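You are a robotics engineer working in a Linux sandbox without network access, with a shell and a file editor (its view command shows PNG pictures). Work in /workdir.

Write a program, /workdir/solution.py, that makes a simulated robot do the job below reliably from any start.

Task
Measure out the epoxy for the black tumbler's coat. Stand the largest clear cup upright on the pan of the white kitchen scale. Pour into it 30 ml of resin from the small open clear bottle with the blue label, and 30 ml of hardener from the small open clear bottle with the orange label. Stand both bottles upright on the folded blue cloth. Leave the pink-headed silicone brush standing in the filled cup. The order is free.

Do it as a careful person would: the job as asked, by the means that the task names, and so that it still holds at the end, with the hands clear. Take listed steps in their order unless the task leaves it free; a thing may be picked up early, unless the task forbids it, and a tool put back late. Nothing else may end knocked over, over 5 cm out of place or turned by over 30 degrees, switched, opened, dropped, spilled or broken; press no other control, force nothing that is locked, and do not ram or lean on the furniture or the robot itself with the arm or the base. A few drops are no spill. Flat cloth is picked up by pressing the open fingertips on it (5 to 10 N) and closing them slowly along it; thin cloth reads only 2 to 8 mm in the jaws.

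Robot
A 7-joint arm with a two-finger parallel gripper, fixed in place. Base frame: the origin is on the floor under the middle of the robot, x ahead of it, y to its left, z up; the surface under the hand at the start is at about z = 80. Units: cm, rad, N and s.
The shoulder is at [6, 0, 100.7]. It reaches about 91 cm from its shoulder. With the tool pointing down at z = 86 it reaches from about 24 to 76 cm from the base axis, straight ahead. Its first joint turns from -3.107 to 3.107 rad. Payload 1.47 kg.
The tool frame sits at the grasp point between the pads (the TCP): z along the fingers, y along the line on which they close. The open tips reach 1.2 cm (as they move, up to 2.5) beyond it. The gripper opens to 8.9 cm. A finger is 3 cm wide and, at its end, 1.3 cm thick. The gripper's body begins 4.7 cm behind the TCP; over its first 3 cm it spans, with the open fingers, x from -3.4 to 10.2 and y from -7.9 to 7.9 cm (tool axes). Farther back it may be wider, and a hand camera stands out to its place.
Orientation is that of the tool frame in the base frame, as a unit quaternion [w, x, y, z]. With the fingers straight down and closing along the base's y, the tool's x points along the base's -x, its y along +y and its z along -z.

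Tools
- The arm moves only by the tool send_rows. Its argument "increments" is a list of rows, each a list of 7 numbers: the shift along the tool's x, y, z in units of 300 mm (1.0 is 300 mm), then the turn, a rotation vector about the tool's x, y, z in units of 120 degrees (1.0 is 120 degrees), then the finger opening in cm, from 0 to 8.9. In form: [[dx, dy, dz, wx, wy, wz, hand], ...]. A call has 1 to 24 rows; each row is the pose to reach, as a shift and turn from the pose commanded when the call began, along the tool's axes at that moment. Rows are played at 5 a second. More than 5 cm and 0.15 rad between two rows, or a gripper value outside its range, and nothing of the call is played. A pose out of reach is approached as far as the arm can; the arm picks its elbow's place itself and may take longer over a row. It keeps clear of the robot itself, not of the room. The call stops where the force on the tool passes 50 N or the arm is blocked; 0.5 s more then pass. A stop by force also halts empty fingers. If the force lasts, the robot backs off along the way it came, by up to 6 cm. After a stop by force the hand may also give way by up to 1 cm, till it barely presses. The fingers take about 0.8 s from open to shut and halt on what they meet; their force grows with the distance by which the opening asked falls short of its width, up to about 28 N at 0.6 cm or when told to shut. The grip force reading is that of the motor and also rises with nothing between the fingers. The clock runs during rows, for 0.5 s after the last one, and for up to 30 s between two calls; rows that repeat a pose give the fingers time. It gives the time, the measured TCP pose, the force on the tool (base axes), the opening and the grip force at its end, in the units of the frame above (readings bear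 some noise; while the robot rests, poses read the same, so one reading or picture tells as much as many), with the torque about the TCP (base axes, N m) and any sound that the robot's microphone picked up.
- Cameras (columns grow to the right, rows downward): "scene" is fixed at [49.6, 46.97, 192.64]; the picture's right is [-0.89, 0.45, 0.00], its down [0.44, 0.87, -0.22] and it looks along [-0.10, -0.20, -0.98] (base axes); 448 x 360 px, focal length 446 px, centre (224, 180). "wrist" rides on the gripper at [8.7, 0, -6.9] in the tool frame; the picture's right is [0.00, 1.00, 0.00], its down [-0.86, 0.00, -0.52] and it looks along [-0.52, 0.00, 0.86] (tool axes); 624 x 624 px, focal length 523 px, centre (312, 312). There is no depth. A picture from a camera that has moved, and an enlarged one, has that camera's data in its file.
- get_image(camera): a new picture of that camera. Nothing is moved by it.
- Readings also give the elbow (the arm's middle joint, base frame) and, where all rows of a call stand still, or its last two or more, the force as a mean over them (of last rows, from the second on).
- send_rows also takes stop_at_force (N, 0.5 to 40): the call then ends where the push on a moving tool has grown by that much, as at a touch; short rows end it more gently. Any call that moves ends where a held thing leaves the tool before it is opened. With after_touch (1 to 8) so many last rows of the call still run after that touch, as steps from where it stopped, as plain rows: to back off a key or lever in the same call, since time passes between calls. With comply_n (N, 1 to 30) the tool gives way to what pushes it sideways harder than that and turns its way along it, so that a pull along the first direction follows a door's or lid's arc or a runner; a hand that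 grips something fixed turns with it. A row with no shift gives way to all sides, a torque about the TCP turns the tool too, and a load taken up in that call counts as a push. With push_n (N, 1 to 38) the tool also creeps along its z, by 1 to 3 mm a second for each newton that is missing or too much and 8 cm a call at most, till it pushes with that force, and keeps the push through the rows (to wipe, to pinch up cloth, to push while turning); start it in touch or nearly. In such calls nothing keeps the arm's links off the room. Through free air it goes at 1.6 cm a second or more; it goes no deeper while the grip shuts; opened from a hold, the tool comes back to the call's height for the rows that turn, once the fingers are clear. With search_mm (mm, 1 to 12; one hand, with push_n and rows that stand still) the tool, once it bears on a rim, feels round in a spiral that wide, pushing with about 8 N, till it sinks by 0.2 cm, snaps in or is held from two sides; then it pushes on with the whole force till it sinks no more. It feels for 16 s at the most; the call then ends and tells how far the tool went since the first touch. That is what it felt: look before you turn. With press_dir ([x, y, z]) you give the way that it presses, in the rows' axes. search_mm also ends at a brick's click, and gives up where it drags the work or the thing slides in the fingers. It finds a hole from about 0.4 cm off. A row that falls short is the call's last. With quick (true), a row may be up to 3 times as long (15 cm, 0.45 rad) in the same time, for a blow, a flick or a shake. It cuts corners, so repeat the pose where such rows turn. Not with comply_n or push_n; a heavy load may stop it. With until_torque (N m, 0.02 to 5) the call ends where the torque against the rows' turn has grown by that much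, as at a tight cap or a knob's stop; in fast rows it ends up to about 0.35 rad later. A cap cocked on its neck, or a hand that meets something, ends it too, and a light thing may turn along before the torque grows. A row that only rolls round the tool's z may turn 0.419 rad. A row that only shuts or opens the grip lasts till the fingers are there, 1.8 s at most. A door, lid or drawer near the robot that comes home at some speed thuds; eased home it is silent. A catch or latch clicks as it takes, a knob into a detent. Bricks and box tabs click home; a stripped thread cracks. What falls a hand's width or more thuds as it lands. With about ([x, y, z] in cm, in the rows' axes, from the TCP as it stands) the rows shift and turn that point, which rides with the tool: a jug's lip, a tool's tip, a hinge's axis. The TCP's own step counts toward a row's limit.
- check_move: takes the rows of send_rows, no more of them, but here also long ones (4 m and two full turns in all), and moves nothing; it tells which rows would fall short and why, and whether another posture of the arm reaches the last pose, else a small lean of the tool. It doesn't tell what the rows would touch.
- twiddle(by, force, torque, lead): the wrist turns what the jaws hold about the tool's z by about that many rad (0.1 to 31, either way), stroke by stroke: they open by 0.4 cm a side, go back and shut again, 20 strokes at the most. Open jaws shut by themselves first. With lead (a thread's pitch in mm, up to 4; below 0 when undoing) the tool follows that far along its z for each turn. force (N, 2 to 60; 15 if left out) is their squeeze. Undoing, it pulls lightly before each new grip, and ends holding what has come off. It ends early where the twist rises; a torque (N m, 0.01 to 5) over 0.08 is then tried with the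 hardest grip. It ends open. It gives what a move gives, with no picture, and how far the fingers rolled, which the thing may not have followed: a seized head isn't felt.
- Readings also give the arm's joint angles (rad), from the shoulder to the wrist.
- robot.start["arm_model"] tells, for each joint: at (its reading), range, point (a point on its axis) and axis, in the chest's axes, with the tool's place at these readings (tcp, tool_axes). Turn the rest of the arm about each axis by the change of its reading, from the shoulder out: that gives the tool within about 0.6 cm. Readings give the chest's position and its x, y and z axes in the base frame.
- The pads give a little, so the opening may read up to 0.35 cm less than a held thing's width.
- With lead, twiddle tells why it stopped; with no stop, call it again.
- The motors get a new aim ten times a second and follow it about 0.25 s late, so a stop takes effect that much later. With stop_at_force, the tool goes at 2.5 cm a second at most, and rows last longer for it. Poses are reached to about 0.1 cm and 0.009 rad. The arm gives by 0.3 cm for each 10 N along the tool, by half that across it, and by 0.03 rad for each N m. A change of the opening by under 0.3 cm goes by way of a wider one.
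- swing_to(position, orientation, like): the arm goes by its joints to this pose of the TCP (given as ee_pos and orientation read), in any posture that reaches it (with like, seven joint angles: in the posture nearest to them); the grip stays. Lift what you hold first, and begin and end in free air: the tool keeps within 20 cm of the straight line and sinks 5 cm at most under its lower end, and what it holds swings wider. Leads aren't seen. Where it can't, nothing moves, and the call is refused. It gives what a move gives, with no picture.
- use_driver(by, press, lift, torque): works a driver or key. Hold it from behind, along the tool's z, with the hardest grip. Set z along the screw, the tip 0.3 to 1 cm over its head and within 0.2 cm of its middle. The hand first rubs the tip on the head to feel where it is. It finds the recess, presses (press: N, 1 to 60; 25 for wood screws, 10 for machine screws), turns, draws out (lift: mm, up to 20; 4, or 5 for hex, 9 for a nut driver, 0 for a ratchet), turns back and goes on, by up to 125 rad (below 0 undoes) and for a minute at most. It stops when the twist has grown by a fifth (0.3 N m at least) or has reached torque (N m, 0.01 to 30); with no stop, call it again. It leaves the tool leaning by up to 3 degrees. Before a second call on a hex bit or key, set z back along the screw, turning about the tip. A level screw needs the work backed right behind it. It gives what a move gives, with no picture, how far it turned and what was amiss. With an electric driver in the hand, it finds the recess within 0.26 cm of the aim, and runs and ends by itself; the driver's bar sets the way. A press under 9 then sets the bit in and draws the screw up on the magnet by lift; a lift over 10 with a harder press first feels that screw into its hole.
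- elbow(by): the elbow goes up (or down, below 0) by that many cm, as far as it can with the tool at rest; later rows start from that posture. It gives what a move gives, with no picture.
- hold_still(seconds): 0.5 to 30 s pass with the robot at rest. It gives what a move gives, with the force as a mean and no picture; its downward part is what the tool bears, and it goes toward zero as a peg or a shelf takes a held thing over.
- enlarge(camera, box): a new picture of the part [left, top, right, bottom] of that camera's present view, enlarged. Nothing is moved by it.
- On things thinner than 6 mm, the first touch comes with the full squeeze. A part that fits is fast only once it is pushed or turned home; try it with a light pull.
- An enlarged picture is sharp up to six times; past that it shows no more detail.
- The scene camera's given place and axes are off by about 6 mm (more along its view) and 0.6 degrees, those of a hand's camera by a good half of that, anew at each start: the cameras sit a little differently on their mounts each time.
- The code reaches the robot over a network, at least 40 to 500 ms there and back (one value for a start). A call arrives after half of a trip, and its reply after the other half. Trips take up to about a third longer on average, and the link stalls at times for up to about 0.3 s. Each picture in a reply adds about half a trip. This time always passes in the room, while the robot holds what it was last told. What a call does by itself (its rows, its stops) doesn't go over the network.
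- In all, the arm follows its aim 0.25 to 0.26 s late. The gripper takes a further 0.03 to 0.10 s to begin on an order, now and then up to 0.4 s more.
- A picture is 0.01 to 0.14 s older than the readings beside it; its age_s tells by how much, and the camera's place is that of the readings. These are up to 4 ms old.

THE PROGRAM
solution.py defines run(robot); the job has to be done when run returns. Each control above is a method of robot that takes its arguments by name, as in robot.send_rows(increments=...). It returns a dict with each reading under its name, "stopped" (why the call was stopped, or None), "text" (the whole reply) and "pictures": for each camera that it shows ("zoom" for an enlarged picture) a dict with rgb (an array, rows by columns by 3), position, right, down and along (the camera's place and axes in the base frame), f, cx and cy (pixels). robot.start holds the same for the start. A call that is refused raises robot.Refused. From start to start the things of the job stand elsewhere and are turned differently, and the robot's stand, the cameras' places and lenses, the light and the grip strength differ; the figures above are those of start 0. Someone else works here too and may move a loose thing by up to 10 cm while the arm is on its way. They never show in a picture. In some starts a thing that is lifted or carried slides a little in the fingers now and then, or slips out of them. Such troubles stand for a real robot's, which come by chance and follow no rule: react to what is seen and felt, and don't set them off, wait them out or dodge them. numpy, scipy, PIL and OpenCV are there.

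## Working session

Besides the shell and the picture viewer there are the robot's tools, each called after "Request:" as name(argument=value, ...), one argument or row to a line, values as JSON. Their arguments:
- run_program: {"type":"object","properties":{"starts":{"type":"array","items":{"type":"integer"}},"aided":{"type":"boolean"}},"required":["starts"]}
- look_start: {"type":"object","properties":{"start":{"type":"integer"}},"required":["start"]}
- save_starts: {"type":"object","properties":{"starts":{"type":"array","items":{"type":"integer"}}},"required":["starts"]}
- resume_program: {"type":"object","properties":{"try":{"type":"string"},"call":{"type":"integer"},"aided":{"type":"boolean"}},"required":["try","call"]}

Start 0 reads:
time_s: 0.0
ee_pos: [35.54, 26.13, 119.79]
orientation: [0.0, 0.0, 1.0, 0.0]
wrist_force: [0.4, -0.9, 0.5]
ft_torque: [0.0, -0.02, 0.03]
opening: 8.88
grip_force: 0.1
joint angles: [0.724, -0.188, 0.0, 1.573, 0.0, 1.759, -2.417]
elbow: [5.7, -0.0, 130.46]
chest position: [0.01, -0.01, 100.7]
chest axes: [[1.0, 0.0, 0.0], [0.0, 1.0, 0.0], [0.0, 0.0, 1.0]]
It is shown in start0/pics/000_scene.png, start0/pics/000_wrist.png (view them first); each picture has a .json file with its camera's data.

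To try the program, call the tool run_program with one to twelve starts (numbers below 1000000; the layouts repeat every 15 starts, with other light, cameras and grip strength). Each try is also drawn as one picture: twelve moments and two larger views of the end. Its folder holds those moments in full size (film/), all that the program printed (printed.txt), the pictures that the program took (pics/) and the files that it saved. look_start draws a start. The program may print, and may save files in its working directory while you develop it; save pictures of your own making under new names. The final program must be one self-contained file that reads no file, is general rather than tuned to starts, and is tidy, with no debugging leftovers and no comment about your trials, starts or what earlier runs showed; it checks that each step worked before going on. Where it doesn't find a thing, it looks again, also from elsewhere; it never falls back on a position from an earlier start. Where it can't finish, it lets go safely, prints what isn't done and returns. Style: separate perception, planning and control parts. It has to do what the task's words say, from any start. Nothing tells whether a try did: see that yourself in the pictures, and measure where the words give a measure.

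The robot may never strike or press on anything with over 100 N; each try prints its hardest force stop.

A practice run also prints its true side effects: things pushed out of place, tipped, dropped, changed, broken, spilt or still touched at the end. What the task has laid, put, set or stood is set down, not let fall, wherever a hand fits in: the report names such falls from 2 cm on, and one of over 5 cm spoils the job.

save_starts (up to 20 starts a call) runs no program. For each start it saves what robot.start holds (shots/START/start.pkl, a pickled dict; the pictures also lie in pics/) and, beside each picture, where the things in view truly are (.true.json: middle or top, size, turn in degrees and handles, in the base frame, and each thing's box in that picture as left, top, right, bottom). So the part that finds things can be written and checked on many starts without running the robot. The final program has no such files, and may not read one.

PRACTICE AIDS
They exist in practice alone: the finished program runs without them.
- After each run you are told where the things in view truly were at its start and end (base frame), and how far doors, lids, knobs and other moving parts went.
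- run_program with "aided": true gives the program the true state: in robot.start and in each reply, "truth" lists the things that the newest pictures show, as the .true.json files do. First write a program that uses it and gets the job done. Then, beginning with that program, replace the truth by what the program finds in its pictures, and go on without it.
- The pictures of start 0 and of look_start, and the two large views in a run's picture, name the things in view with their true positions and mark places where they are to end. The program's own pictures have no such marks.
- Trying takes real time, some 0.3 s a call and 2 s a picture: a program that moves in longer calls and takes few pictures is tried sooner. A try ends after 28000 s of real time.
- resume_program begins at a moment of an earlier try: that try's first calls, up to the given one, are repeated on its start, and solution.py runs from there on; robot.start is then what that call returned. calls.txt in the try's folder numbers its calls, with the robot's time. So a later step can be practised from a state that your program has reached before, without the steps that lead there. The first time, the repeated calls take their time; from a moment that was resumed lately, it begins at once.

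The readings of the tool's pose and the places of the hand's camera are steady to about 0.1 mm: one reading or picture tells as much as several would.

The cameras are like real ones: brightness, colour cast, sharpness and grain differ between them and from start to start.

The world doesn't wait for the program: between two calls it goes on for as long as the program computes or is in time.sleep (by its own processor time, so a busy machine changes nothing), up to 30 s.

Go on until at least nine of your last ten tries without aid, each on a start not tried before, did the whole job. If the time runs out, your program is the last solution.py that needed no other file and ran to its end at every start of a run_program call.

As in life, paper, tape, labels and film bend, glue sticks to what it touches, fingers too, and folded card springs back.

```bash
cd /workdir; ls -laR . | head -50; cat start0/pics/*.json; nproc; free -g; python3 -c "import cv2, scipy, numpy; print(cv2.__version__, scipy.__version__, numpy.__version__)"; pip list 2>/dev/null
```

```text
.:
total 16
drwxr-xr-x  4 agent agent 4096 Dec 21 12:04 .
drwxr-xr-x 22 root  root  4096 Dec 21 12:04 ..
drwxr-xr-x  2 agent agent 4096 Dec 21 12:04 pics
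drwxr-xr-x  3 agent agent 4096 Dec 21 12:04 start0

./pics:
total 8
drwxr-xr-x 2 agent agent 4096 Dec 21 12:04 .
drwxr-xr-x 4 agent agent 4096 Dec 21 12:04 ..

./start0:
total 12
drwxr-xr-x 3 agent agent 4096 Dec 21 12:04 .
drwxr-xr-x 4 agent agent 4096 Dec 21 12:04 ..
drwxr-xr-x 2 agent agent 4096 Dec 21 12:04 pics

./start0/pics:
total 676
drwxr-xr-x 2 agent agent   4096 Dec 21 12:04 .
drwxr-xr-x 3 agent agent   4096 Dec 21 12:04 ..
-rw-r--r-- 1 agent agent    195 Jan  1  1970 000_scene.json
-rw-r--r-- 1 agent agent 244107 Jan  1  1970 000_scene.png
-rw-r--r-- 1 agent agent    195 Jan  1  1970 000_wrist.json
-rw-r--r-- 1 agent agent 427508 Jan  1  1970 000_wrist.png
{"position": [49.6, 46.97, 192.64], "right": [-0.8943, 0.4474, 0.0], "down": [0.4365, 0.8725, -0.2195], "along": [-0.0982, -0.1963, -0.9756], "f": 445.5, "cx": 224.0, "cy": 180.0, "age_s": 0.051}{"position": [26.86, 26.14, 126.72], "right": [-0.0002, 1.0, -0.0015], "down": [0.8555, 0.0009, 0.5178], "along": [0.5178, -0.0011, -0.8555], "f": 522.9, "cx": 312.0, "cy": 312.0, "age_s": 0.027}2
               total        used        free      shared  buff/cache   available
Mem:               3           0           3           0           0           3
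Swap:              0           0           0
4.12.0 1.16.1 2.3.5
```

View /workdir/start0/pics/000_scene.png

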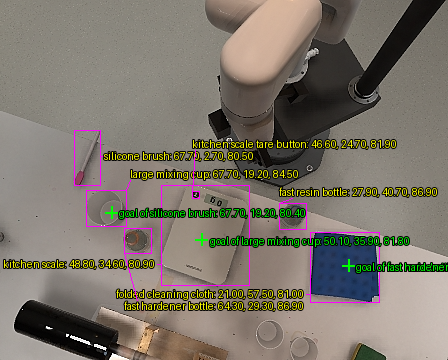

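View /workdir/start0/pics/000_wrist.png

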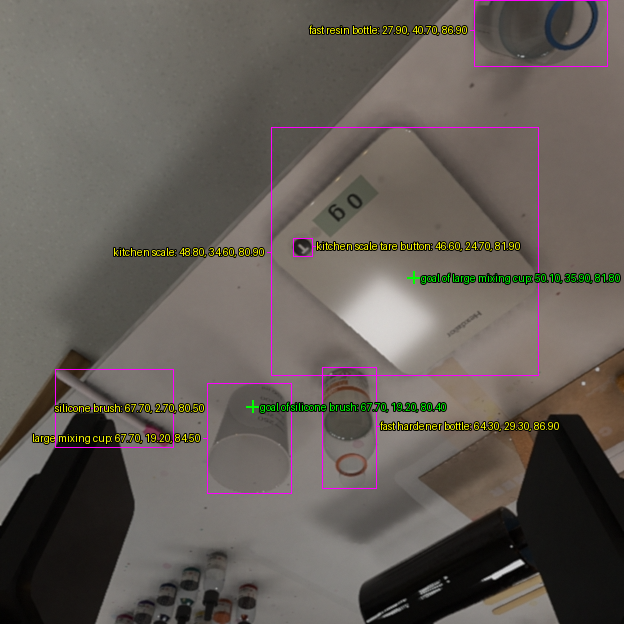

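Request:
save_starts(
  starts=[0,1,2,3,4,5,6,7,8,9,10,11,12,13,14],
)

```text
shots/0: start.pkl, pics/000_scene.true.json, pics/000_wrist.true.json
shots/1: start.pkl, pics/000_scene.true.json, pics/000_wrist.true.json
shots/2: start.pkl, pics/000_scene.true.json, pics/000_wrist.true.json
shots/3: start.pkl, pics/000_scene.true.json, pics/000_wrist.true.json
shots/4: start.pkl, pics/000_scene.true.json, pics/000_wrist.true.json
shots/5: start.pkl, pics/000_scene.true.json, pics/000_wrist.true.json
shots/6: start.pkl, pics/000_scene.true.json, pics/000_wrist.true.json
shots/7: start.pkl, pics/000_scene.true.json, pics/000_wrist.true.json
shots/8: start.pkl, pics/000_scene.true.json, pics/000_wrist.true.json
shots/9: start.pkl, pics/000_scene.true.json, pics/000_wrist.true.json
shots/10: start.pkl, pics/000_scene.true.json, pics/000_wrist.true.json
shots/11: start.pkl, pics/000_scene.true.json, pics/000_wrist.true.json
shots/12: start.pkl, pics/000_scene.true.json, pics/000_wrist.true.json
shots/13: start.pkl, pics/000_scene.true.json, pics/000_wrist.true.json
shots/14: start.pkl, pics/000_scene.true.json, pics/000_wrist.true.json
```

Request:
look_start(
  start=1,
)

```text
time_s: 0.0
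ee_pos: [25.37, 35.59, 112.98]
orientation: [0.0, 0.0, 1.0, 0.0]
wrist_force: [0.7, 1.1, -0.4]
ft_torque: [0.03, -0.01, -0.01]
opening: 8.9
grip_force: 0.1
joint angles: [1.061, -0.227, 0.01, 1.812, 0.002, 1.555, -2.072]
elbow: [4.95, -1.34, 130.6]
chest position: [0.01, 0.02, 100.7]
chest axes: [[1.0, 0.0, 0.0], [0.0, 1.0, 0.0], [0.0, 0.0, 1.0]]
pictures: runs/002_start1/pics/000_scene.png, runs/002_start1/pics/000_wrist.png
```

```bash
cd /workdir; ls shots/0 shots/0/pics; cat shots/0/pics/000_scene.true.json; echo; cat shots/0/pics/000_wrist.true.json; python3 -c "
import pickle
d=pickle.load(open('shots/0/start.pkl','rb'))
for k,v in d.items():
    if k=='pictures':
        for c,p in v.items(): print(c,{a:(b if a!='rgb' else b.shape) for a,b in p.items()})
    else: print(k,repr(v))
"
```

```text
shots/0:
pics
start.pkl

shots/0/pics:
000_scene.json
000_scene.png
000_scene.true.json
000_wrist.json
000_wrist.png
000_wrist.true.json
{"time_s": 0.0, "things": [{"name": "large mixing cup", "centre": [67.7, 19.2, 84.5], "size": [8.4, 8.2, 9.0], "yaw": -126.0, "tilt": 0, "foot_top_z": [80.0, 89.0], "box": [86, 190, 126, 226]}, {"name": "kitchen scale pan", "top": [50.1, 35.9, 81.8], "size": [14.6, 14.0], "yaw": -45.0}, {"name": "fast resin bottle", "centre": [27.9, 40.7, 86.9], "size": [5.2, 5.2, 13.8], "yaw": -146.0, "tilt": 0, "foot_top_z": [80.0, 93.8], "box": [279, 203, 306, 229]}, {"name": "folded cleaning cloth", "centre": [21.0, 57.5, 81.0], "size": [16.1, 16.8, 2.0], "yaw": -122.0, "tilt": 0, "foot_top_z": [79.9, 82.1], "box": [310, 232, 379, 302]}, {"name": "fast hardener bottle", "centre": [64.3, 29.3, 86.9], "size": [5.2, 5.2, 13.8], "yaw": -47.0, "tilt": 0, "foot_top_z": [80.0, 93.8], "box": [124, 228, 151, 253]}, {"name": "silicone brush", "centre": [67.7,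 2.7, 80.5], "size": [1.9, 1.1, 15.5], "yaw": -45.0, "tilt": 90, "foot_top_z": [79.8, 81.2], "box": [74, 130, 100, 185]}, {"name": "big cup", "top": [67.7, 19.2, 80.4], "size": [4.7, 4.7], "yaw": -126.0}, {"name": "kitchen scale tare button", "centre": [46.6, 24.7, 81.9], "handles": [[46.6, 24.7, 82.1]], "moves": "slides", "axis": [0.0, 0.0, -1.0], "now": -0.0, "shut_open": [0.0, 0.2], "box": [192, 191, 199, 198]}, {"name": "kitchen scale", "centre": [48.8, 34.6, 80.9], "size": [17.0, 22.0, 1.8], "yaw": -45.0, "tilt": 0, "foot_top_z": [80.0, 81.8], "box": [161, 185, 249, 285]}]}
{"time_s": 0.0, "things": [{"name": "large mixing cup", "centre": [67.7, 19.2, 84.5], "size": [8.4, 8.2, 9.0], "yaw": -126.0, "tilt": 0, "foot_top_z": [80.0, 89.0], "box": [207, 383, 291, 493]}, {"name": "kitchen scale pan", "top": [50.1, 35.9, 81.8], "size": [14.6, 14.0], "yaw": -45.0}, {"name": "fast resin bottle", "centre": [27.9, 40.7, 86.9], "size": [5.2, 5.2, 13.8], "yaw": -146.0, "tilt": 0, "foot_top_z": [80.0, 93.8], "box": [474, 0, 607, 66]}, {"name": "folded cleaning cloth", "centre": [21.0, 57.5, 81.0], "size": [16.1, 16.8, 2.0], "yaw": -122.0, "tilt": 0, "foot_top_z": [79.9, 82.1]}, {"name": "fast hardener bottle", "centre": [64.3, 29.3, 86.9], "size": [5.2, 5.2, 13.8], "yaw": -47.0, "tilt": 0, "foot_top_z": [80.0, 93.8], "box": [322, 367, 376, 488]}, {"name": "silicone brush", "centre": [67.7, 2.7, 80.5], "size": [1.9, 1.1, 15.5], "yaw": -45.0, "tilt": 90, "foot_top_z": [79.8, 81.2], "box": [55, 369, 173, 447]}, {"name": "big cup", "top": [67.7, 19.2, 80.4], "size": [4.7, 4.7], "yaw": -126.0}, {"name": "kitchen scale tare button", "centre": [46.6, 24.7, 81.9], "handles": [[46.6, 24.7, 82.1]], "moves": "slides", "axis": [0.0, 0.0, -1.0], "now": -0.0, "shut_open": [0.0, 0.2], "box": [293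, 238, 312, 256]}, {"name": "kitchen scale", "centre": [48.8, 34.6, 80.9], "size": [17.0, 22.0, 1.8], "yaw": -45.0, "tilt": 0, "foot_top_z": [80.0, 81.8], "box": [271, 127, 538, 375]}]}stopped None
text 'time_s: 0.0\nee_pos: [35.54, 26.13, 119.79]\norientation: [0.0, 0.0, 1.0, 0.0]\nwrist_force: [0.4, -0.9, 0.5]\nft_torque: [0.0, -0.02, 0.03]\nopening: 8.88\ngrip_force: 0.1\njoint angles: [0.724, -0.188, 0.0, 1.573, 0.0, 1.759, -2.417]\nelbow: [5.7, -0.0, 130.46]\nchest position: [0.01, -0.01, 100.7]\nchest axes: [[1.0, 0.0, 0.0], [0.0, 1.0, 0.0], [0.0, 0.0, 1.0]]'
time_s 0.0
ee_pos [35.54, 26.13, 119.79]
orientation [0.0, 0.0, 1.0, 0.0]
wrist_force [0.4, -0.9, 0.5]
ft_torque [0.0, -0.02, 0.03]
opening 8.88
grip_force 0.1
joint angles [0.724, -0.188, 0.0, 1.573, 0.0, 1.759, -2.417]
elbow [5.7, -0.0, 130.46]
chest position [0.01, -0.01, 100.7]
chest axes [[1.0, 0.0, 0.0], [0.0, 1.0, 0.0], [0.0, 0.0, 1.0]]
scene {'position': array([ 49.6 ,  46.97, 192.64]), 'right': array([-0.8943,  0.4474,  0.    ]), 'down': array([ 0.4365,  0.8725, -0.2195]), 'along': array([-0.0982, -0.1963, -0.9756]), 'f': 445.5, 'cx': 224.0, 'cy': 180.0, 'age_s': 0.051, 'rgb': (360, 448, 3)}
wrist {'position': array([ 26.86,  26.14, 126.72]), 'right': array([-2.0e-04,  1.0e+00, -1.5e-03]), 'down': array([0.8555, 0.0009, 0.5178]), 'along': array([ 0.5178, -0.0011, -0.8555]), 'f': 522.9, 'cx': 312.0, 'cy': 312.0, 'age_s': 0.027, 'rgb': (624, 624, 3)}
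arm_model {'at': [0.72361, -0.18919, 0.0007, 1.57219, 0.0, 1.75859, -2.41728], 'range': [[-3.05433, 3.05433], [-2.02458, 2.05949], [-3.05433, 3.05433], [-0.05236, 3.15905], [-3.05433, 3.05433], [-1.65806, 3.10669], [-3.05433, 3.05433]], 'point': [[6.0, 0.0, 0.0], [6.0, 0.0, 0.0], [1.87, -3.65, 28.78], [5.73, -0.23, 29.76], [29.85, 21.11, 43.77], [29.85, 21.11, 43.77], [35.54, 26.14, 34.07]], 'axis': [[0.0, 0.0, 1.0], [-0.6621, 0.7494, 0.0], [-0.1409, -0.1245, 0.9822], [-0.6626, 0.749, -0.0001], [0.7358, 0.6509, 0.1867], [-0.6626, 0.749, -0.0001], [0.0001, -0.0001, -1.0]], 'slides': [False, False, False, False, False, False, False], 'tcp': [35.55, 26.14, 19.09], 'tool_axes': [[-1.0, 0.0001, -0.0001], [0.0001, 1.0, -0.0001], [0.0001, -0.0001, -1.0]]}
```

```bash
cd /workdir; mkdir -p view; python3 -c "
import cv2, numpy as np
for g in range(2):
    ims=[]
    for s in range(g*9,g*9+9):
        im=cv2.imread(f'shots/{s}/pics/000_scene.png') if s<15 else np.zeros((360,448,3),np.uint8)
        im=cv2.resize(im,None,fx=1.4,fy=1.4,interpolation=cv2.INTER_CUBIC)
        cv2.putText(im,str(s),(10,30),0,1,(0,255,255),2); ims.append(im)
    cv2.imwrite(f'view/scenes{g}.png',np.vstack([np.hstack(ims[i*3:i*3+3]) for i in range(3 if g==0 else 2)]))
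"
```

```text
(no output)
```

View /workdir/view/scenes0.png

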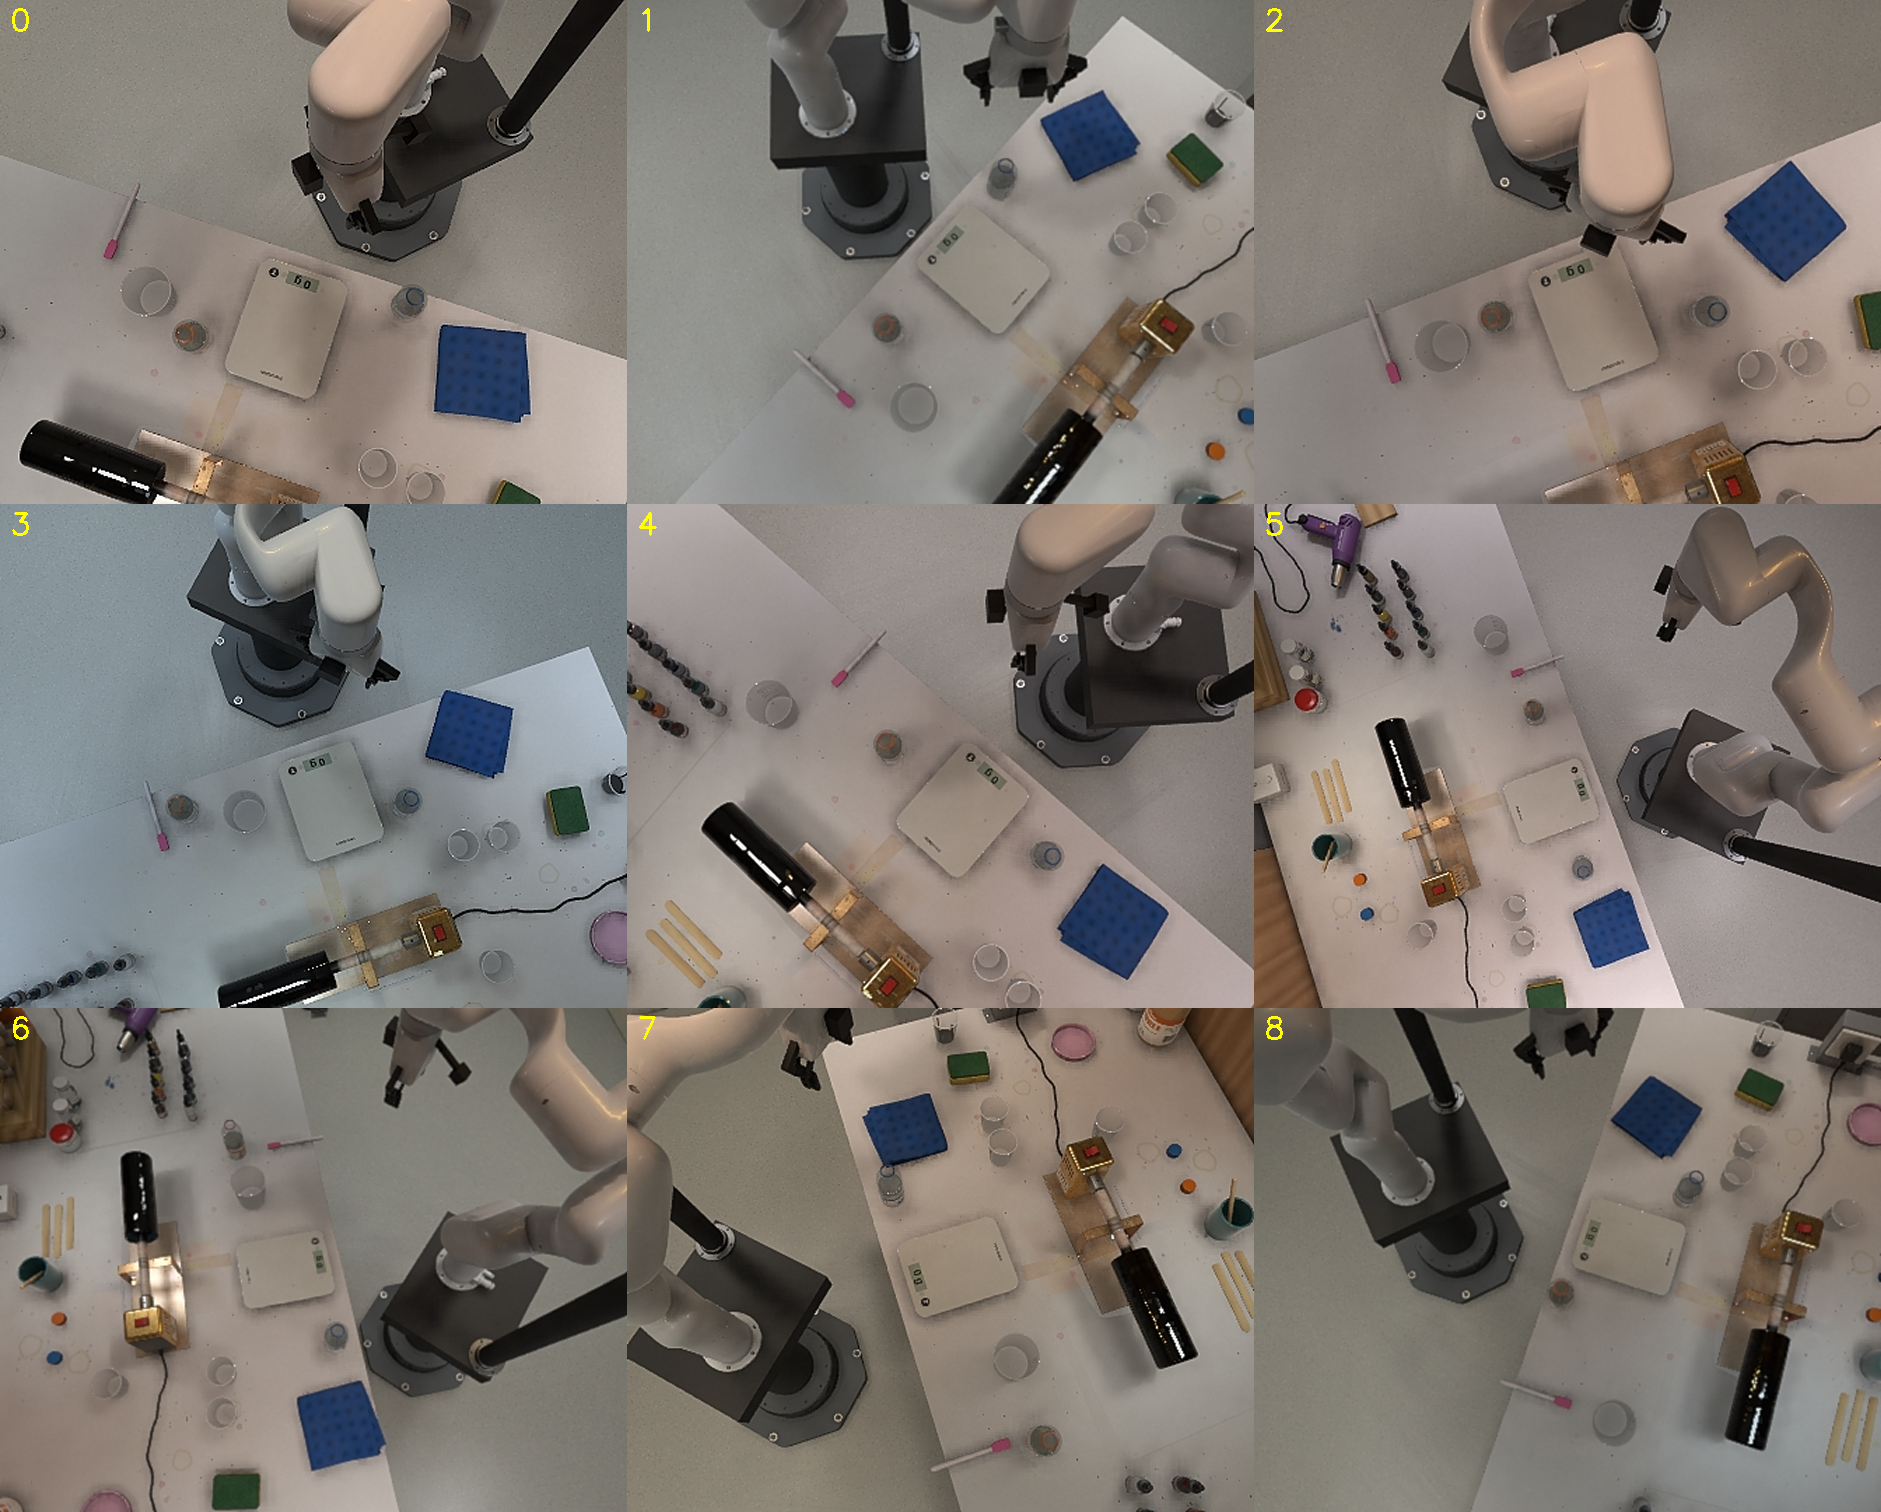

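View /workdir/view/scenes1.png

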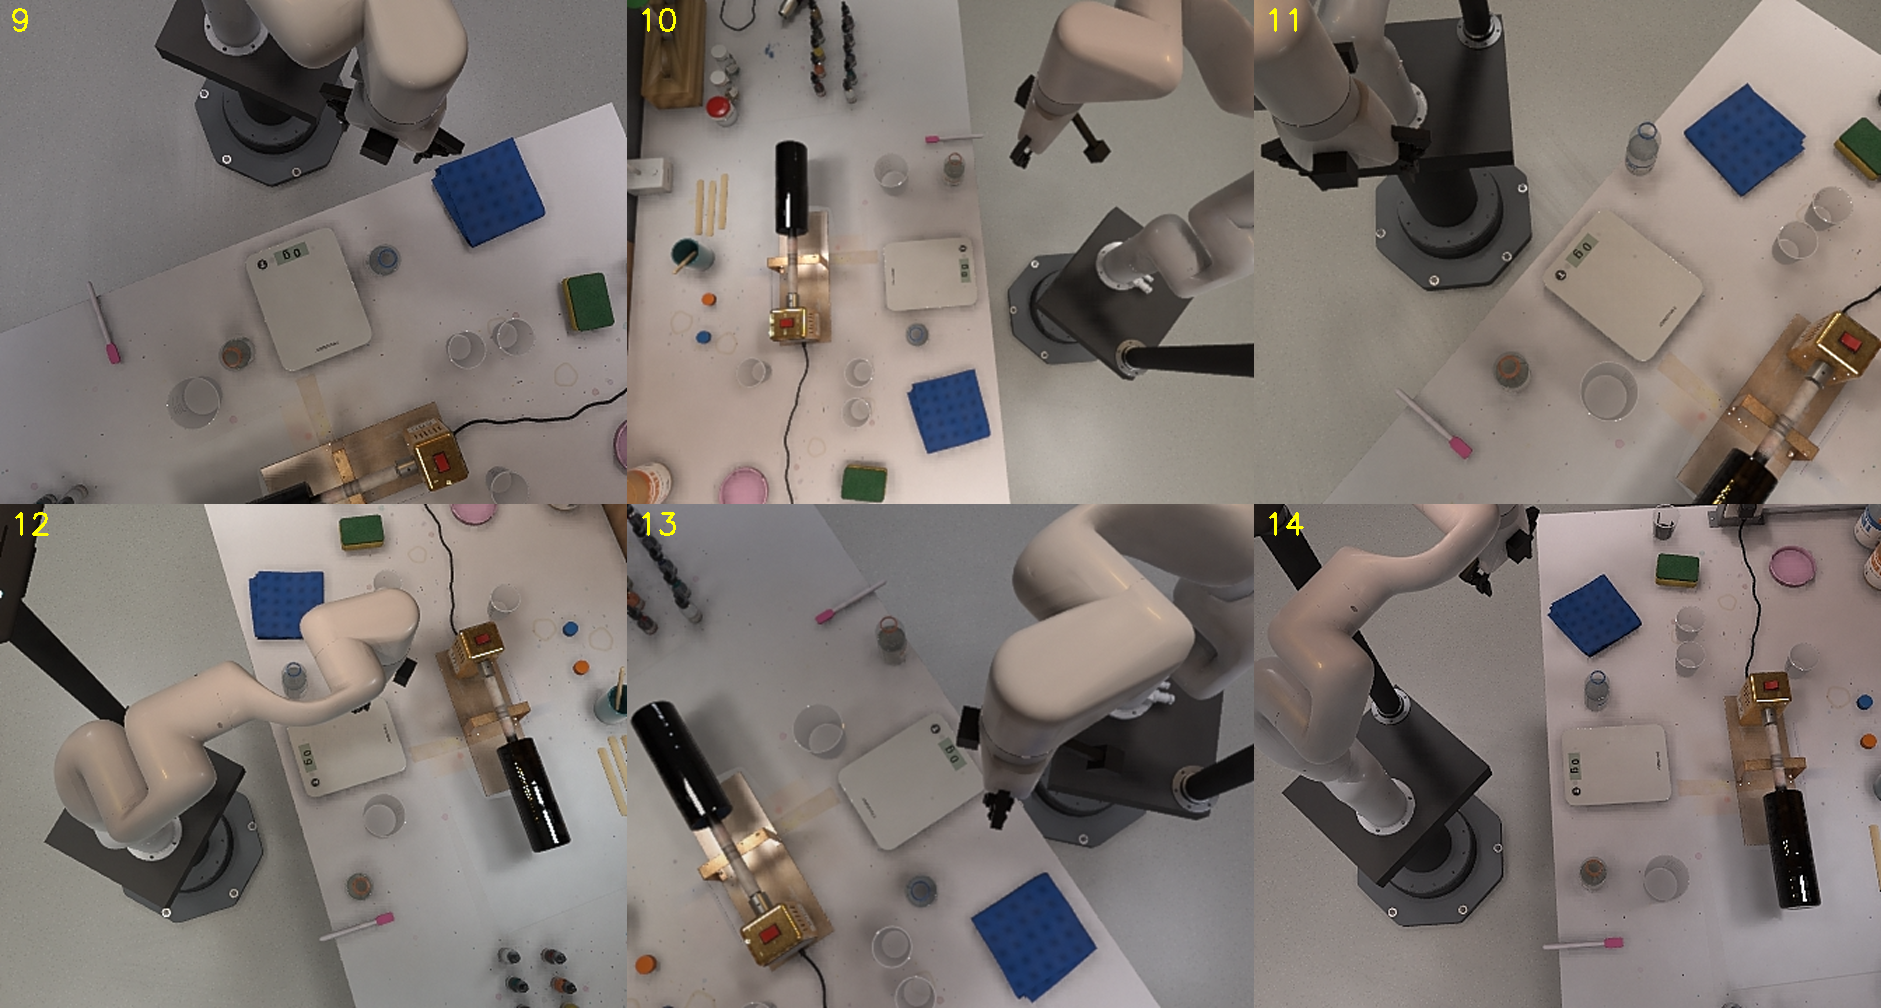

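```bash
cd /workdir; python3 -c "
import json,pickle,numpy as np
for s in range(15):
    d=pickle.load(open(f'shots/{s}/start.pkl','rb'))
    print('==',s,d['ee_pos'],d['joint angles'],d['chest position'],d['pictures']['scene']['position'],d['pictures']['scene']['f'],d['pictures']['wrist']['f'])
    for t in json.load(open(f'shots/{s}/pics/000_scene.true.json'))['things']:
        if t['name'] in('big cup','kitchen scale tare button'): continue
        c=t.get('centre',t.get('top'))
        print('   ',t['name'][:20].ljust(20),c,t['size'],t['yaw'],'r=%.0f az=%.0f'%(np.hypot(c[0]-6,c[1]),np.degrees(np.arctan2(c[1],c[0]-6))))
"
```

```text
== 0 [35.54, 26.13, 119.79] [0.724, -0.188, 0.0, 1.573, 0.0, 1.759, -2.417] [0.01, -0.01, 100.7] [ 49.6   46.97 192.64] 445.5 522.9
    large mixing cup     [67.7, 19.2, 84.5] [8.4, 8.2, 9.0] -126.0 r=65 az=17
    kitchen scale pan    [50.1, 35.9, 81.8] [14.6, 14.0] -45.0 r=57 az=39
    fast resin bottle    [27.9, 40.7, 86.9] [5.2, 5.2, 13.8] -146.0 r=46 az=62
    folded cleaning clot [21.0, 57.5, 81.0] [16.1, 16.8, 2.0] -122.0 r=59 az=75
    fast hardener bottle [64.3, 29.3, 86.9] [5.2, 5.2, 13.8] -47.0 r=65 az=27
    silicone brush       [67.7, 2.7, 80.5] [1.9, 1.1, 15.5] -45.0 r=62 az=3
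    kitchen scale        [48.8, 34.6, 80.9] [17.0, 22.0, 1.8] -45.0 r=55 az=39
== 1 [25.37, 35.59, 112.98] [1.061, -0.227, 0.01, 1.812, 0.002, 1.555, -2.072] [0.01, 0.02, 100.7] [ 68.2   21.29 188.52] 397.1 522.9
    large mixing cup     [70.4, 16.4, 84.5] [8.4, 8.2, 9.0] -97.0 r=66 az=14
    kitchen scale pan    [46.5, 32.4, 81.8] [14.6, 14.0] -45.0 r=52 az=39
    fast resin bottle    [28.5, 35.9, 86.9] [5.2, 5.2, 13.8] -128.0 r=42 az=58
    folded cleaning clot [18.0, 56.1, 81.0] [16.1, 16.8, 2.0] -158.0 r=57 az=78
    fast hardener bottle [56.5, 12.2, 86.9] [5.2, 5.2, 13.8] -133.0 r=52 az=14
    silicone brush       [64.1, -0.8, 80.5] [1.9, 1.1, 15.5] -45.0 r=58 az=-1
    kitchen scale        [45.3, 31.1, 80.9] [17.0, 22.0, 1.8] -45.0 r=50 az=38
    mixing cup           [42.1, 59.0, 83.3] [6.2, 6.0, 6.6] -49.0 r=69 az=59
    mixing cup           [36.8, 65.8, 83.3] [6.2, 6.0, 6.6] -63.0 r=73 az=65
== 2 [32.99, 26.87, 116.97] [0.785, -0.271, -0.003, 1.737, 0.0, 1.676, -2.358] [0.01, 0.0, 100.71] [ 44.29  27.78 194.74] 468.3 522.9
    large mixing cup     [59.6, 10.4, 84.5] [8.4, 8.2, 9.0] -139.0 r=55 az=11
    kitchen scale pan    [46.5, 32.4, 81.8] [14.6, 14.0] -45.0 r=52 az=39
    fast resin bottle    [36.5, 48.2, 86.9] [5.2, 5.2, 13.8] 18.0 r=57 az=58
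    folded cleaning clot [16.6, 55.1, 81.0] [16.1, 16.8, 2.0] 65.0 r=56 az=79
    fast hardener bottle [51.8, 16.2, 86.9] [5.2, 5.2, 13.8] 154.0 r=49 az=19
    silicone brush       [64.1, -0.8, 80.5] [1.9, 1.1, 15.5] -45.0 r=58 az=-1
    kitchen scale        [45.2, 31.1, 80.9] [17.0, 22.0, 1.8] -45.0 r=50 az=38
== 3 [29.82, 32.05, 123.0] [0.888, -0.117, 0.037, 1.396, 0.005, 1.862, -2.215] [0.0, -0.0, 100.7] [ 60.15  42.62 225.98] 494.5 522.9
    large mixing cup     [55.4, 24.0, 84.5] [8.4, 8.2, 9.0] -67.0 r=55 az=26
    kitchen scale pan    [46.5, 39.5, 81.8] [14.6, 14.0] -45.0 r=57 az=44
    fast resin bottle    [39.1, 52.4, 86.9] [5.2, 5.2, 13.8] 12.0 r=62 az=58
    folded cleaning clot [18.9, 59.1, 81.0] [16.1, 16.8, 2.0] -170.0 r=60 az=78
    fast hardener bottle [60.3, 11.8, 86.9] [5.2, 5.2, 13.8] 82.0 r=56 az=12
    silicone brush       [64.1, 6.2, 80.5] [1.9, 1.1, 15.5] -45.0 r=58 az=6
== 4 [36.44, 14.34, 113.3] [1.203, -0.55, -0.52, 1.984, -0.264, 1.642, -2.414] [0.01, -0.01, 100.71] [ 49.56  43.64 197.31] 424.3 522.9
    large mixing cup     [80.3, 16.7, 84.5] [8.4, 8.2, 9.0] 25.0 r=76 az=13
    kitchen scale pan    [46.5, 39.5, 81.8] [14.6, 14.0] -45.0 r=57 az=44
    fast resin bottle    [30.5, 47.9, 86.9] [5.2, 5.2, 13.8] 94.0 r=54 az=63
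    folded cleaning clot [18.1, 61.5, 81.0] [16.1, 16.8, 2.0] 142.0 r=63 az=79
    fast hardener bottle [58.6, 25.8, 86.9] [5.2, 5.2, 13.8] -71.0 r=59 az=26
    silicone brush       [64.1, 6.2, 80.5] [1.9, 1.1, 15.5] -45.0 r=58 az=6
    kitchen scale        [45.2, 38.2, 80.9] [17.0, 22.0, 1.8] -45.0 r=55 az=44
== 5 [33.84, -16.18, 116.22] [-0.613, -0.468, 0.058, 1.922, 0.026, 1.688, 2.585] [0.0, -0.0, 100.7] [ 37.54  25.22 200.4 ] 324.4 522.9
    large mixing cup     [73.8, -5.3, 84.5] [8.4, 8.2, 9.0] 6.0 r=68 az=-4
    kitchen scale pan    [43.0, 28.9, 81.8] [14.6, 14.0] -45.0 r=47 az=38
    fast resin bottle    [27.3, 39.3, 86.9] [5.2, 5.2, 13.8] -116.0 r=45 az=62
    folded cleaning clot [14.0, 50.8, 81.0] [16.1, 16.8, 2.0] 45.0 r=51 az=81
    fast hardener bottle [55.2, 8.4, 86.9] [5.2, 5.2, 13.8] 54.0 r=50 az=10
    silicone brush       [60.6, -4.4, 80.5] [1.9, 1.1, 15.5] -45.0 r=55 az=-5
== 6 [35.76, -7.35, 115.96] [-0.599, -0.539, 0.229, 1.963, 0.119, 1.705, 2.756] [-0.01, 0.01, 100.69] [ 15.7   56.02 187.73] 332.1 522.9
    large mixing cup     [60.3, 16.1, 84.5] [8.4, 8.2, 9.0] -69.0 r=57 az=17
    kitchen scale pan    [43.0, 28.9, 81.8] [14.6, 14.0] -45.0 r=47 az=38
    fast resin bottle    [22.0, 35.5, 86.9] [5.2, 5.2, 13.8] 171.0 r=39 az=66
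    folded cleaning clot [11.2, 50.0, 81.0] [16.1, 16.8, 2.0] -42.0 r=50 az=84
    fast hardener bottle [72.1, 7.2, 86.9] [5.2, 5.2, 13.8] -75.0 r=66 az=6
    silicone brush       [60.6, -4.4, 80.5] [1.9, 1.1, 15.5] -45.0 r=55 az=-5
== 7 [13.15, 44.39, 118.33] [1.374, -0.019, 0.037, 1.436, 0.0, 1.724, -1.731] [-0.02, 0.01, 100.71] [ 56.1    1.8  186.68] 382.4 522.9
    large mixing cup     [60.1, 21.8, 84.5] [8.4, 8.2, 9.0] 99.0 r=58 az=22
    kitchen scale pan    [43.0, 35.9, 81.8] [14.6, 14.0] -45.0 r=52 az=44
    fast resin bottle    [21.8, 42.8, 86.9] [5.2, 5.2, 13.8] -21.0 r=46 az=70
    folded cleaning clot [16.3, 58.7, 81.0] [16.1, 16.8, 2.0] -45.0 r=60 az=80
    fast hardener bottle [70.7, 10.9, 86.9] [5.2, 5.2, 13.8] -28.0 r=66 az=10
    silicone brush       [60.6, 2.7, 80.5] [1.9, 1.1, 15.5] -45.0 r=55 az=3
== 8 [16.97, 36.75, 113.28] [1.279, -0.295, 0.0, 1.868, 0.0, 1.569, -1.862] [-0.01, 0.0, 100.7] [ 65.7   13.52 190.5 ] 369.5 522.9
    large mixing cup     [75.8, 17.7, 84.5] [8.4, 8.2, 9.0] 151.0 r=72 az=14
    kitchen scale pan    [46.5, 39.5, 81.8] [14.6, 14.0] -45.0 r=57 az=44
    fast resin bottle    [40.6, 54.8, 86.9] [5.2, 5.2, 13.8] 115.0 r=65 az=58
    folded cleaning clot [20.6, 59.3, 81.0] [16.1, 16.8, 2.0] 115.0 r=61 az=76
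    fast hardener bottle [48.8, 20.0, 86.9] [5.2, 5.2, 13.8] -36.0 r=47 az=25
    silicone brush       [64.1, 6.2, 80.5] [1.9, 1.1, 15.5] -45.0 r=58 az=6
    kitchen scale        [45.2, 38.2, 80.9] [17.0, 22.0, 1.8] -45.0 r=55 az=44
== 9 [26.62, 35.29, 118.24] [1.026, -0.162, 0.014, 1.593, 0.002, 1.71, -2.103] [-0.01, -0.01, 100.7] [ 48.5   35.91 194.83] 452.6 522.9
    large mixing cup     [72.0, 24.6, 84.5] [8.4, 8.2, 9.0] 41.0 r=70 az=20
    kitchen scale pan    [50.0, 35.9, 81.8] [14.6, 14.0] -45.0 r=57 az=39
    fast resin bottle    [37.6, 43.7, 86.9] [5.2, 5.2, 13.8] -15.0 r=54 az=54
    folded cleaning clot [18.1, 56.4, 81.0] [16.1, 16.8, 2.0] 48.0 r=58 az=78
    fast hardener bottle [62.2, 27.5, 86.9] [5.2, 5.2, 13.8] 57.0 r=63 az=26
    silicone brush       [67.7, 2.7, 80.5] [1.9, 1.1, 15.5] -45.0 r=62 az=3
    kitchen scale        [48.8, 34.7, 80.9] [17.0, 22.0, 1.8] -45.0 r=55 az=39
== 10 [37.93, 9.88, 119.92] [1.201, -0.501, -0.576, 1.73, -0.274, 1.834, -2.532] [0.01, -0.0, 100.7] [ 27.98  47.42 190.55] 324.5 522.9
    large mixing cup     [64.3, 22.5, 84.5] [8.4, 8.2, 9.0] 78.0 r=62 az=21
    kitchen scale pan    [43.0, 35.9, 81.8] [14.6, 14.0] -45.0 r=52 az=44
    fast resin bottle    [34.0, 47.9, 86.9] [5.2, 5.2, 13.8] -18.0 r=55 az=60
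    folded cleaning clot [17.4, 56.2, 81.0] [16.1, 16.8, 2.0] 145.0 r=57 az=79
    fast hardener bottle [53.6, 11.5, 86.9] [5.2, 5.2, 13.8] 131.0 r=49 az=14
    silicone brush       [60.6, 2.7, 80.5] [1.9, 1.1, 15.5] -45.0 r=55 az=3
== 11 [38.57, 6.91, 117.75] [1.365, -0.648, -0.688, 1.81, -0.408, 1.838, -2.47] [-0.01, 0.01, 100.71] [ 70.92  26.04 186.43] 472.8 522.9
    large mixing cup     [62.8, 33.5, 84.5] [8.4, 8.2, 9.0] -160.0 r=66 az=31
    kitchen scale pan    [46.5, 39.5, 81.8] [14.6, 14.0] -45.0 r=57 az=44
    fast resin bottle    [23.7, 43.8, 86.9] [5.2, 5.2, 13.8] 38.0 r=47 az=68
    folded cleaning clot [20.9, 63.1, 81.0] [16.1, 16.8, 2.0] -147.0 r=65 az=77
    fast hardener bottle [58.4, 19.5, 86.9] [5.2, 5.2, 13.8] -36.0 r=56 az=20
    silicone brush       [64.1, 6.2, 80.5] [1.9, 1.1, 15.5] -45.0 r=58 az=6
== 12 [35.21, 40.15, 112.32] [0.906, 0.086, 0.038, 1.491, -0.003, 1.566, -2.197] [0.01, 0.02, 100.7] [ 42.98   3.28 224.51] 494.5 522.9
    large mixing cup     [47.9, 24.3, 84.5] [8.4, 8.2, 9.0] 130.0 r=48 az=30
    kitchen scale pan    [35.9, 35.9, 81.8] [14.6, 14.0] -45.0 r=47 az=50
    fast resin bottle    [18.7, 41.2, 86.9] [5.2, 5.2, 13.8] -176.0 r=43 az=73
    folded cleaning clot [8.1, 57.1, 81.0] [16.1, 16.8, 2.0] -61.0 r=57 az=88
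    fast hardener bottle [50.0, 9.8, 86.9] [5.2, 5.2, 13.8] 143.0 r=45 az=13
    silicone brush       [53.5, 2.7, 80.5] [1.9, 1.1, 15.5] -45.0 r=48 az=3
    kitchen scale        [34.6, 34.7, 80.9] [17.0, 22.0, 1.8] -45.0 r=45 az=51Traceback (most recent call last):
  File "<string>", line 9, in <module>
    print('   ',t['name'][:20].ljust(20),c,t['size'],t['yaw'],'r=%.0f az=%.0f'%(np.hypot(c[0]-6,c[1]),np.degrees(np.arctan2(c[1],c[0]-6))))
                                           ~^^^^^^^^
KeyError: 'size'
```

```bash
cd /workdir; python3 -c "
import cv2, numpy as np
ims=[cv2.imread(f'shots/{s}/pics/000_wrist.png') for s in (0,2,3,9,12,13)]
cv2.imwrite('view/w.png',np.vstack([np.hstack(ims[:3]),np.hstack(ims[3:])]))
"
python3 -c "
import json,pickle,numpy as np
for s in range(12,15):
    d=pickle.load(open(f'shots/{s}/start.pkl','rb'))
    print('==',s,d['ee_pos'],d['joint angles'],d['chest position'],d['pictures']['scene']['position'],d['pictures']['scene']['f'],d['pictures']['wrist']['f'])
    for t in json.load(open(f'shots/{s}/pics/000_scene.true.json'))['things']:
        print('  ',{k:v for k,v in t.items() if k not in('box',)})
"
```

```text
== 12 [35.21, 40.15, 112.32] [0.906, 0.086, 0.038, 1.491, -0.003, 1.566, -2.197] [0.01, 0.02, 100.7] [ 42.98   3.28 224.51] 494.5 522.9
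   {'name': 'large mixing cup', 'centre': [47.9, 24.3, 84.5], 'size': [8.4, 8.2, 9.0], 'yaw': 130.0, 'tilt': 0, 'foot_top_z': [80.0, 89.0]}
   {'name': 'kitchen scale pan', 'top': [35.9, 35.9, 81.8], 'size': [14.6, 14.0], 'yaw': -45.0}
   {'name': 'fast resin bottle', 'centre': [18.7, 41.2, 86.9], 'size': [5.2, 5.2, 13.8], 'yaw': -176.0, 'tilt': 0, 'foot_top_z': [80.0, 93.8]}
   {'name': 'folded cleaning cloth', 'centre': [8.1, 57.1, 81.0], 'size': [16.1, 16.8, 2.0], 'yaw': -61.0, 'tilt': 0, 'foot_top_z': [79.9, 82.1]}
   {'name': 'fast hardener bottle', 'centre': [50.0, 9.8, 86.9], 'size': [5.2, 5.2, 13.8], 'yaw': 143.0, 'tilt': 0, 'foot_top_z': [80.0, 93.8]}
   {'name': 'silicone brush', 'centre': [53.5, 2.7, 80.5], 'size': [1.9, 1.1, 15.5], 'yaw': -45.0, 'tilt': 90, 'foot_top_z': [79.8, 81.2]}
   {'name': 'big cup', 'top': [47.9, 24.3, 80.4], 'size': [4.7, 4.7], 'yaw': 130.0}
   {'name': 'kitchen scale', 'centre': [34.6, 34.7, 80.9], 'size': [17.0, 22.0, 1.8], 'yaw': -45.0, 'tilt': 0, 'foot_top_z': [80.0, 81.8]}
   {'name': 'turner switch', 'centre': [49.2, 63.9, 94.1], 'handles': [[49.7, 64.5, 94.6]], 'moves': 'turns', 'axis': [-0.71, 0.71, 0.0], 'pivot': [49.2, 63.9, 93.8], 'now': -12.0, 'shut_open': [-12.0, 12.0]}
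   {'name': 'kitchen scale tare button', 'centre': [32.4, 24.7, 81.9], 'handles': [[32.4, 24.7, 82.1]], 'moves': 'slides', 'axis': [0.0, 0.0, -1.0], 'now': -0.0, 'shut_open': [0.0, 0.2]}
   {'name': 'drive socket', 'centre': [52.8, 60.4, 89.6], 'moves': 'turns', 'axis': [0.71, -0.71, 0.0], 'pivot': [52.7, 60.5, 89.6], 'now': 0.0, 'shut_open': [0.0, 360.0]}
   {'name': 'mixing cup', 'centre': [31.4, 62.6, 83.3], 'size': [6.2, 6.0, 6.6], 'yaw': -48.0, 'tilt': 0, 'foot_top_z': [80.0, 86.6]}
   {'name': 'cup turner', 'centre': [57.7, 55.4, 86.9], 'size': [33.7, 12.3, 13.9], 'yaw': -45.0, 'tilt': 0, 'foot_top_z': [80.0, 93.8]}
   {'name': 'turner arm', 'centre': [64.0, 49.2, 89.6], 'size': [6.5, 6.5, 33.4], 'yaw': 135.0, 'tilt': 90, 'foot_top_z': [86.3, 92.9]}
   {'name': 'mixing cup', 'centre': [26.1, 69.3, 83.3], 'size': [6.2, 6.0, 6.6], 'yaw': -63.0, 'tilt': 0, 'foot_top_z': [80.0, 86.6]}
   {'name': 'black tumbler', 'centre': [71.8, 41.4, 89.5], 'size': [7.5, 7.5, 21.7], 'yaw': 135.0, 'tilt': 90, 'foot_top_z': [85.7, 93.3]}
== 13 [28.41, 30.51, 122.32] [0.916, -0.201, 0.017, 1.503, 0.003, 1.84, -2.208] [0.02, -0.0, 100.7] [ 32.44  47.03 189.98] 445.9 522.9
   {'name': 'large mixing cup', 'centre': [58.5, 23.4, 84.5], 'size': [8.4, 8.2, 9.0], 'yaw': 149.0, 'tilt': 0, 'foot_top_z': [80.0, 89.0]}
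   {'name': 'kitchen scale pan', 'top': [43.0, 28.8, 81.8], 'size': [14.6, 14.0], 'yaw': -45.0}
   {'name': 'fast resin bottle', 'centre': [35.8, 46.1, 86.9], 'size': [5.2, 5.2, 13.8], 'yaw': -7.0, 'tilt': 0, 'foot_top_z': [80.0, 93.8]}
   {'name': 'folded cleaning cloth', 'centre': [15.6, 49.4, 81.0], 'size': [16.1, 16.8, 2.0], 'yaw': -136.0, 'tilt': 0, 'foot_top_z': [79.9, 82.1]}
   {'name': 'fast hardener bottle', 'centre': [50.4, 4.0, 86.9], 'size': [5.2, 5.2, 13.8], 'yaw': -4.0, 'tilt': 0, 'foot_top_z': [80.0, 93.8]}
   {'name': 'silicone brush', 'centre': [60.6, -4.4, 80.5], 'size': [1.9, 1.1, 15.5], 'yaw': -45.0, 'tilt': 90, 'foot_top_z': [79.8, 81.2]}
   {'name': 'big cup', 'top': [58.5, 23.4, 80.4], 'size': [4.7, 4.7], 'yaw': 149.0}
   {'name': 'kitchen scale', 'centre': [41.7, 27.6, 80.9], 'size': [17.0, 22.0, 1.8], 'yaw': -45.0, 'tilt': 0, 'foot_top_z': [80.0, 81.8]}
   {'name': 'kitchen scale tare button', 'centre': [39.5, 17.6, 81.9], 'handles': [[39.5, 17.6, 82.1]], 'moves': 'slides', 'axis': [0.0, 0.0, -1.0], 'now': -0.0, 'shut_open': [0.0, 0.2]}
== 14 [8.55, 40.79, 120.56] [1.497, -0.129, 0.009, 1.487, 0.002, 1.784, -1.635] [0.01, 0.01, 100.71] [ 61.41  -1.6  219.07] 494.5 522.9
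   {'name': 'large mixing cup', 'centre': [61.0, 25.3, 84.5], 'size': [8.4, 8.2, 9.0], 'yaw': -171.0, 'tilt': 0, 'foot_top_z': [80.0, 89.0]}
   {'name': 'kitchen scale pan', 'top': [39.4, 39.5, 81.8], 'size': [14.6, 14.0], 'yaw': -45.0}
   {'name': 'fast resin bottle', 'centre': [25.3, 46.8, 86.9], 'size': [5.2, 5.2, 13.8], 'yaw': 177.0, 'tilt': 0, 'foot_top_z': [80.0, 93.8]}
   {'name': 'folded cleaning cloth', 'centre': [11.4, 62.1, 81.0], 'size': [16.1, 16.8, 2.0], 'yaw': -14.0, 'tilt': 0, 'foot_top_z': [79.9, 82.1]}
   {'name': 'fast hardener bottle', 'centre': [49.9, 17.3, 86.9], 'size': [5.2, 5.2, 13.8], 'yaw': -97.0, 'tilt': 0, 'foot_top_z': [80.0, 93.8]}
   {'name': 'silicone brush', 'centre': [57.1, 6.2, 80.5], 'size': [1.9, 1.1, 15.5], 'yaw': -45.0, 'tilt': 90, 'foot_top_z': [79.8, 81.2]}
   {'name': 'big cup', 'top': [61.0, 25.3, 80.4], 'size': [4.7, 4.7], 'yaw': -171.0}
```

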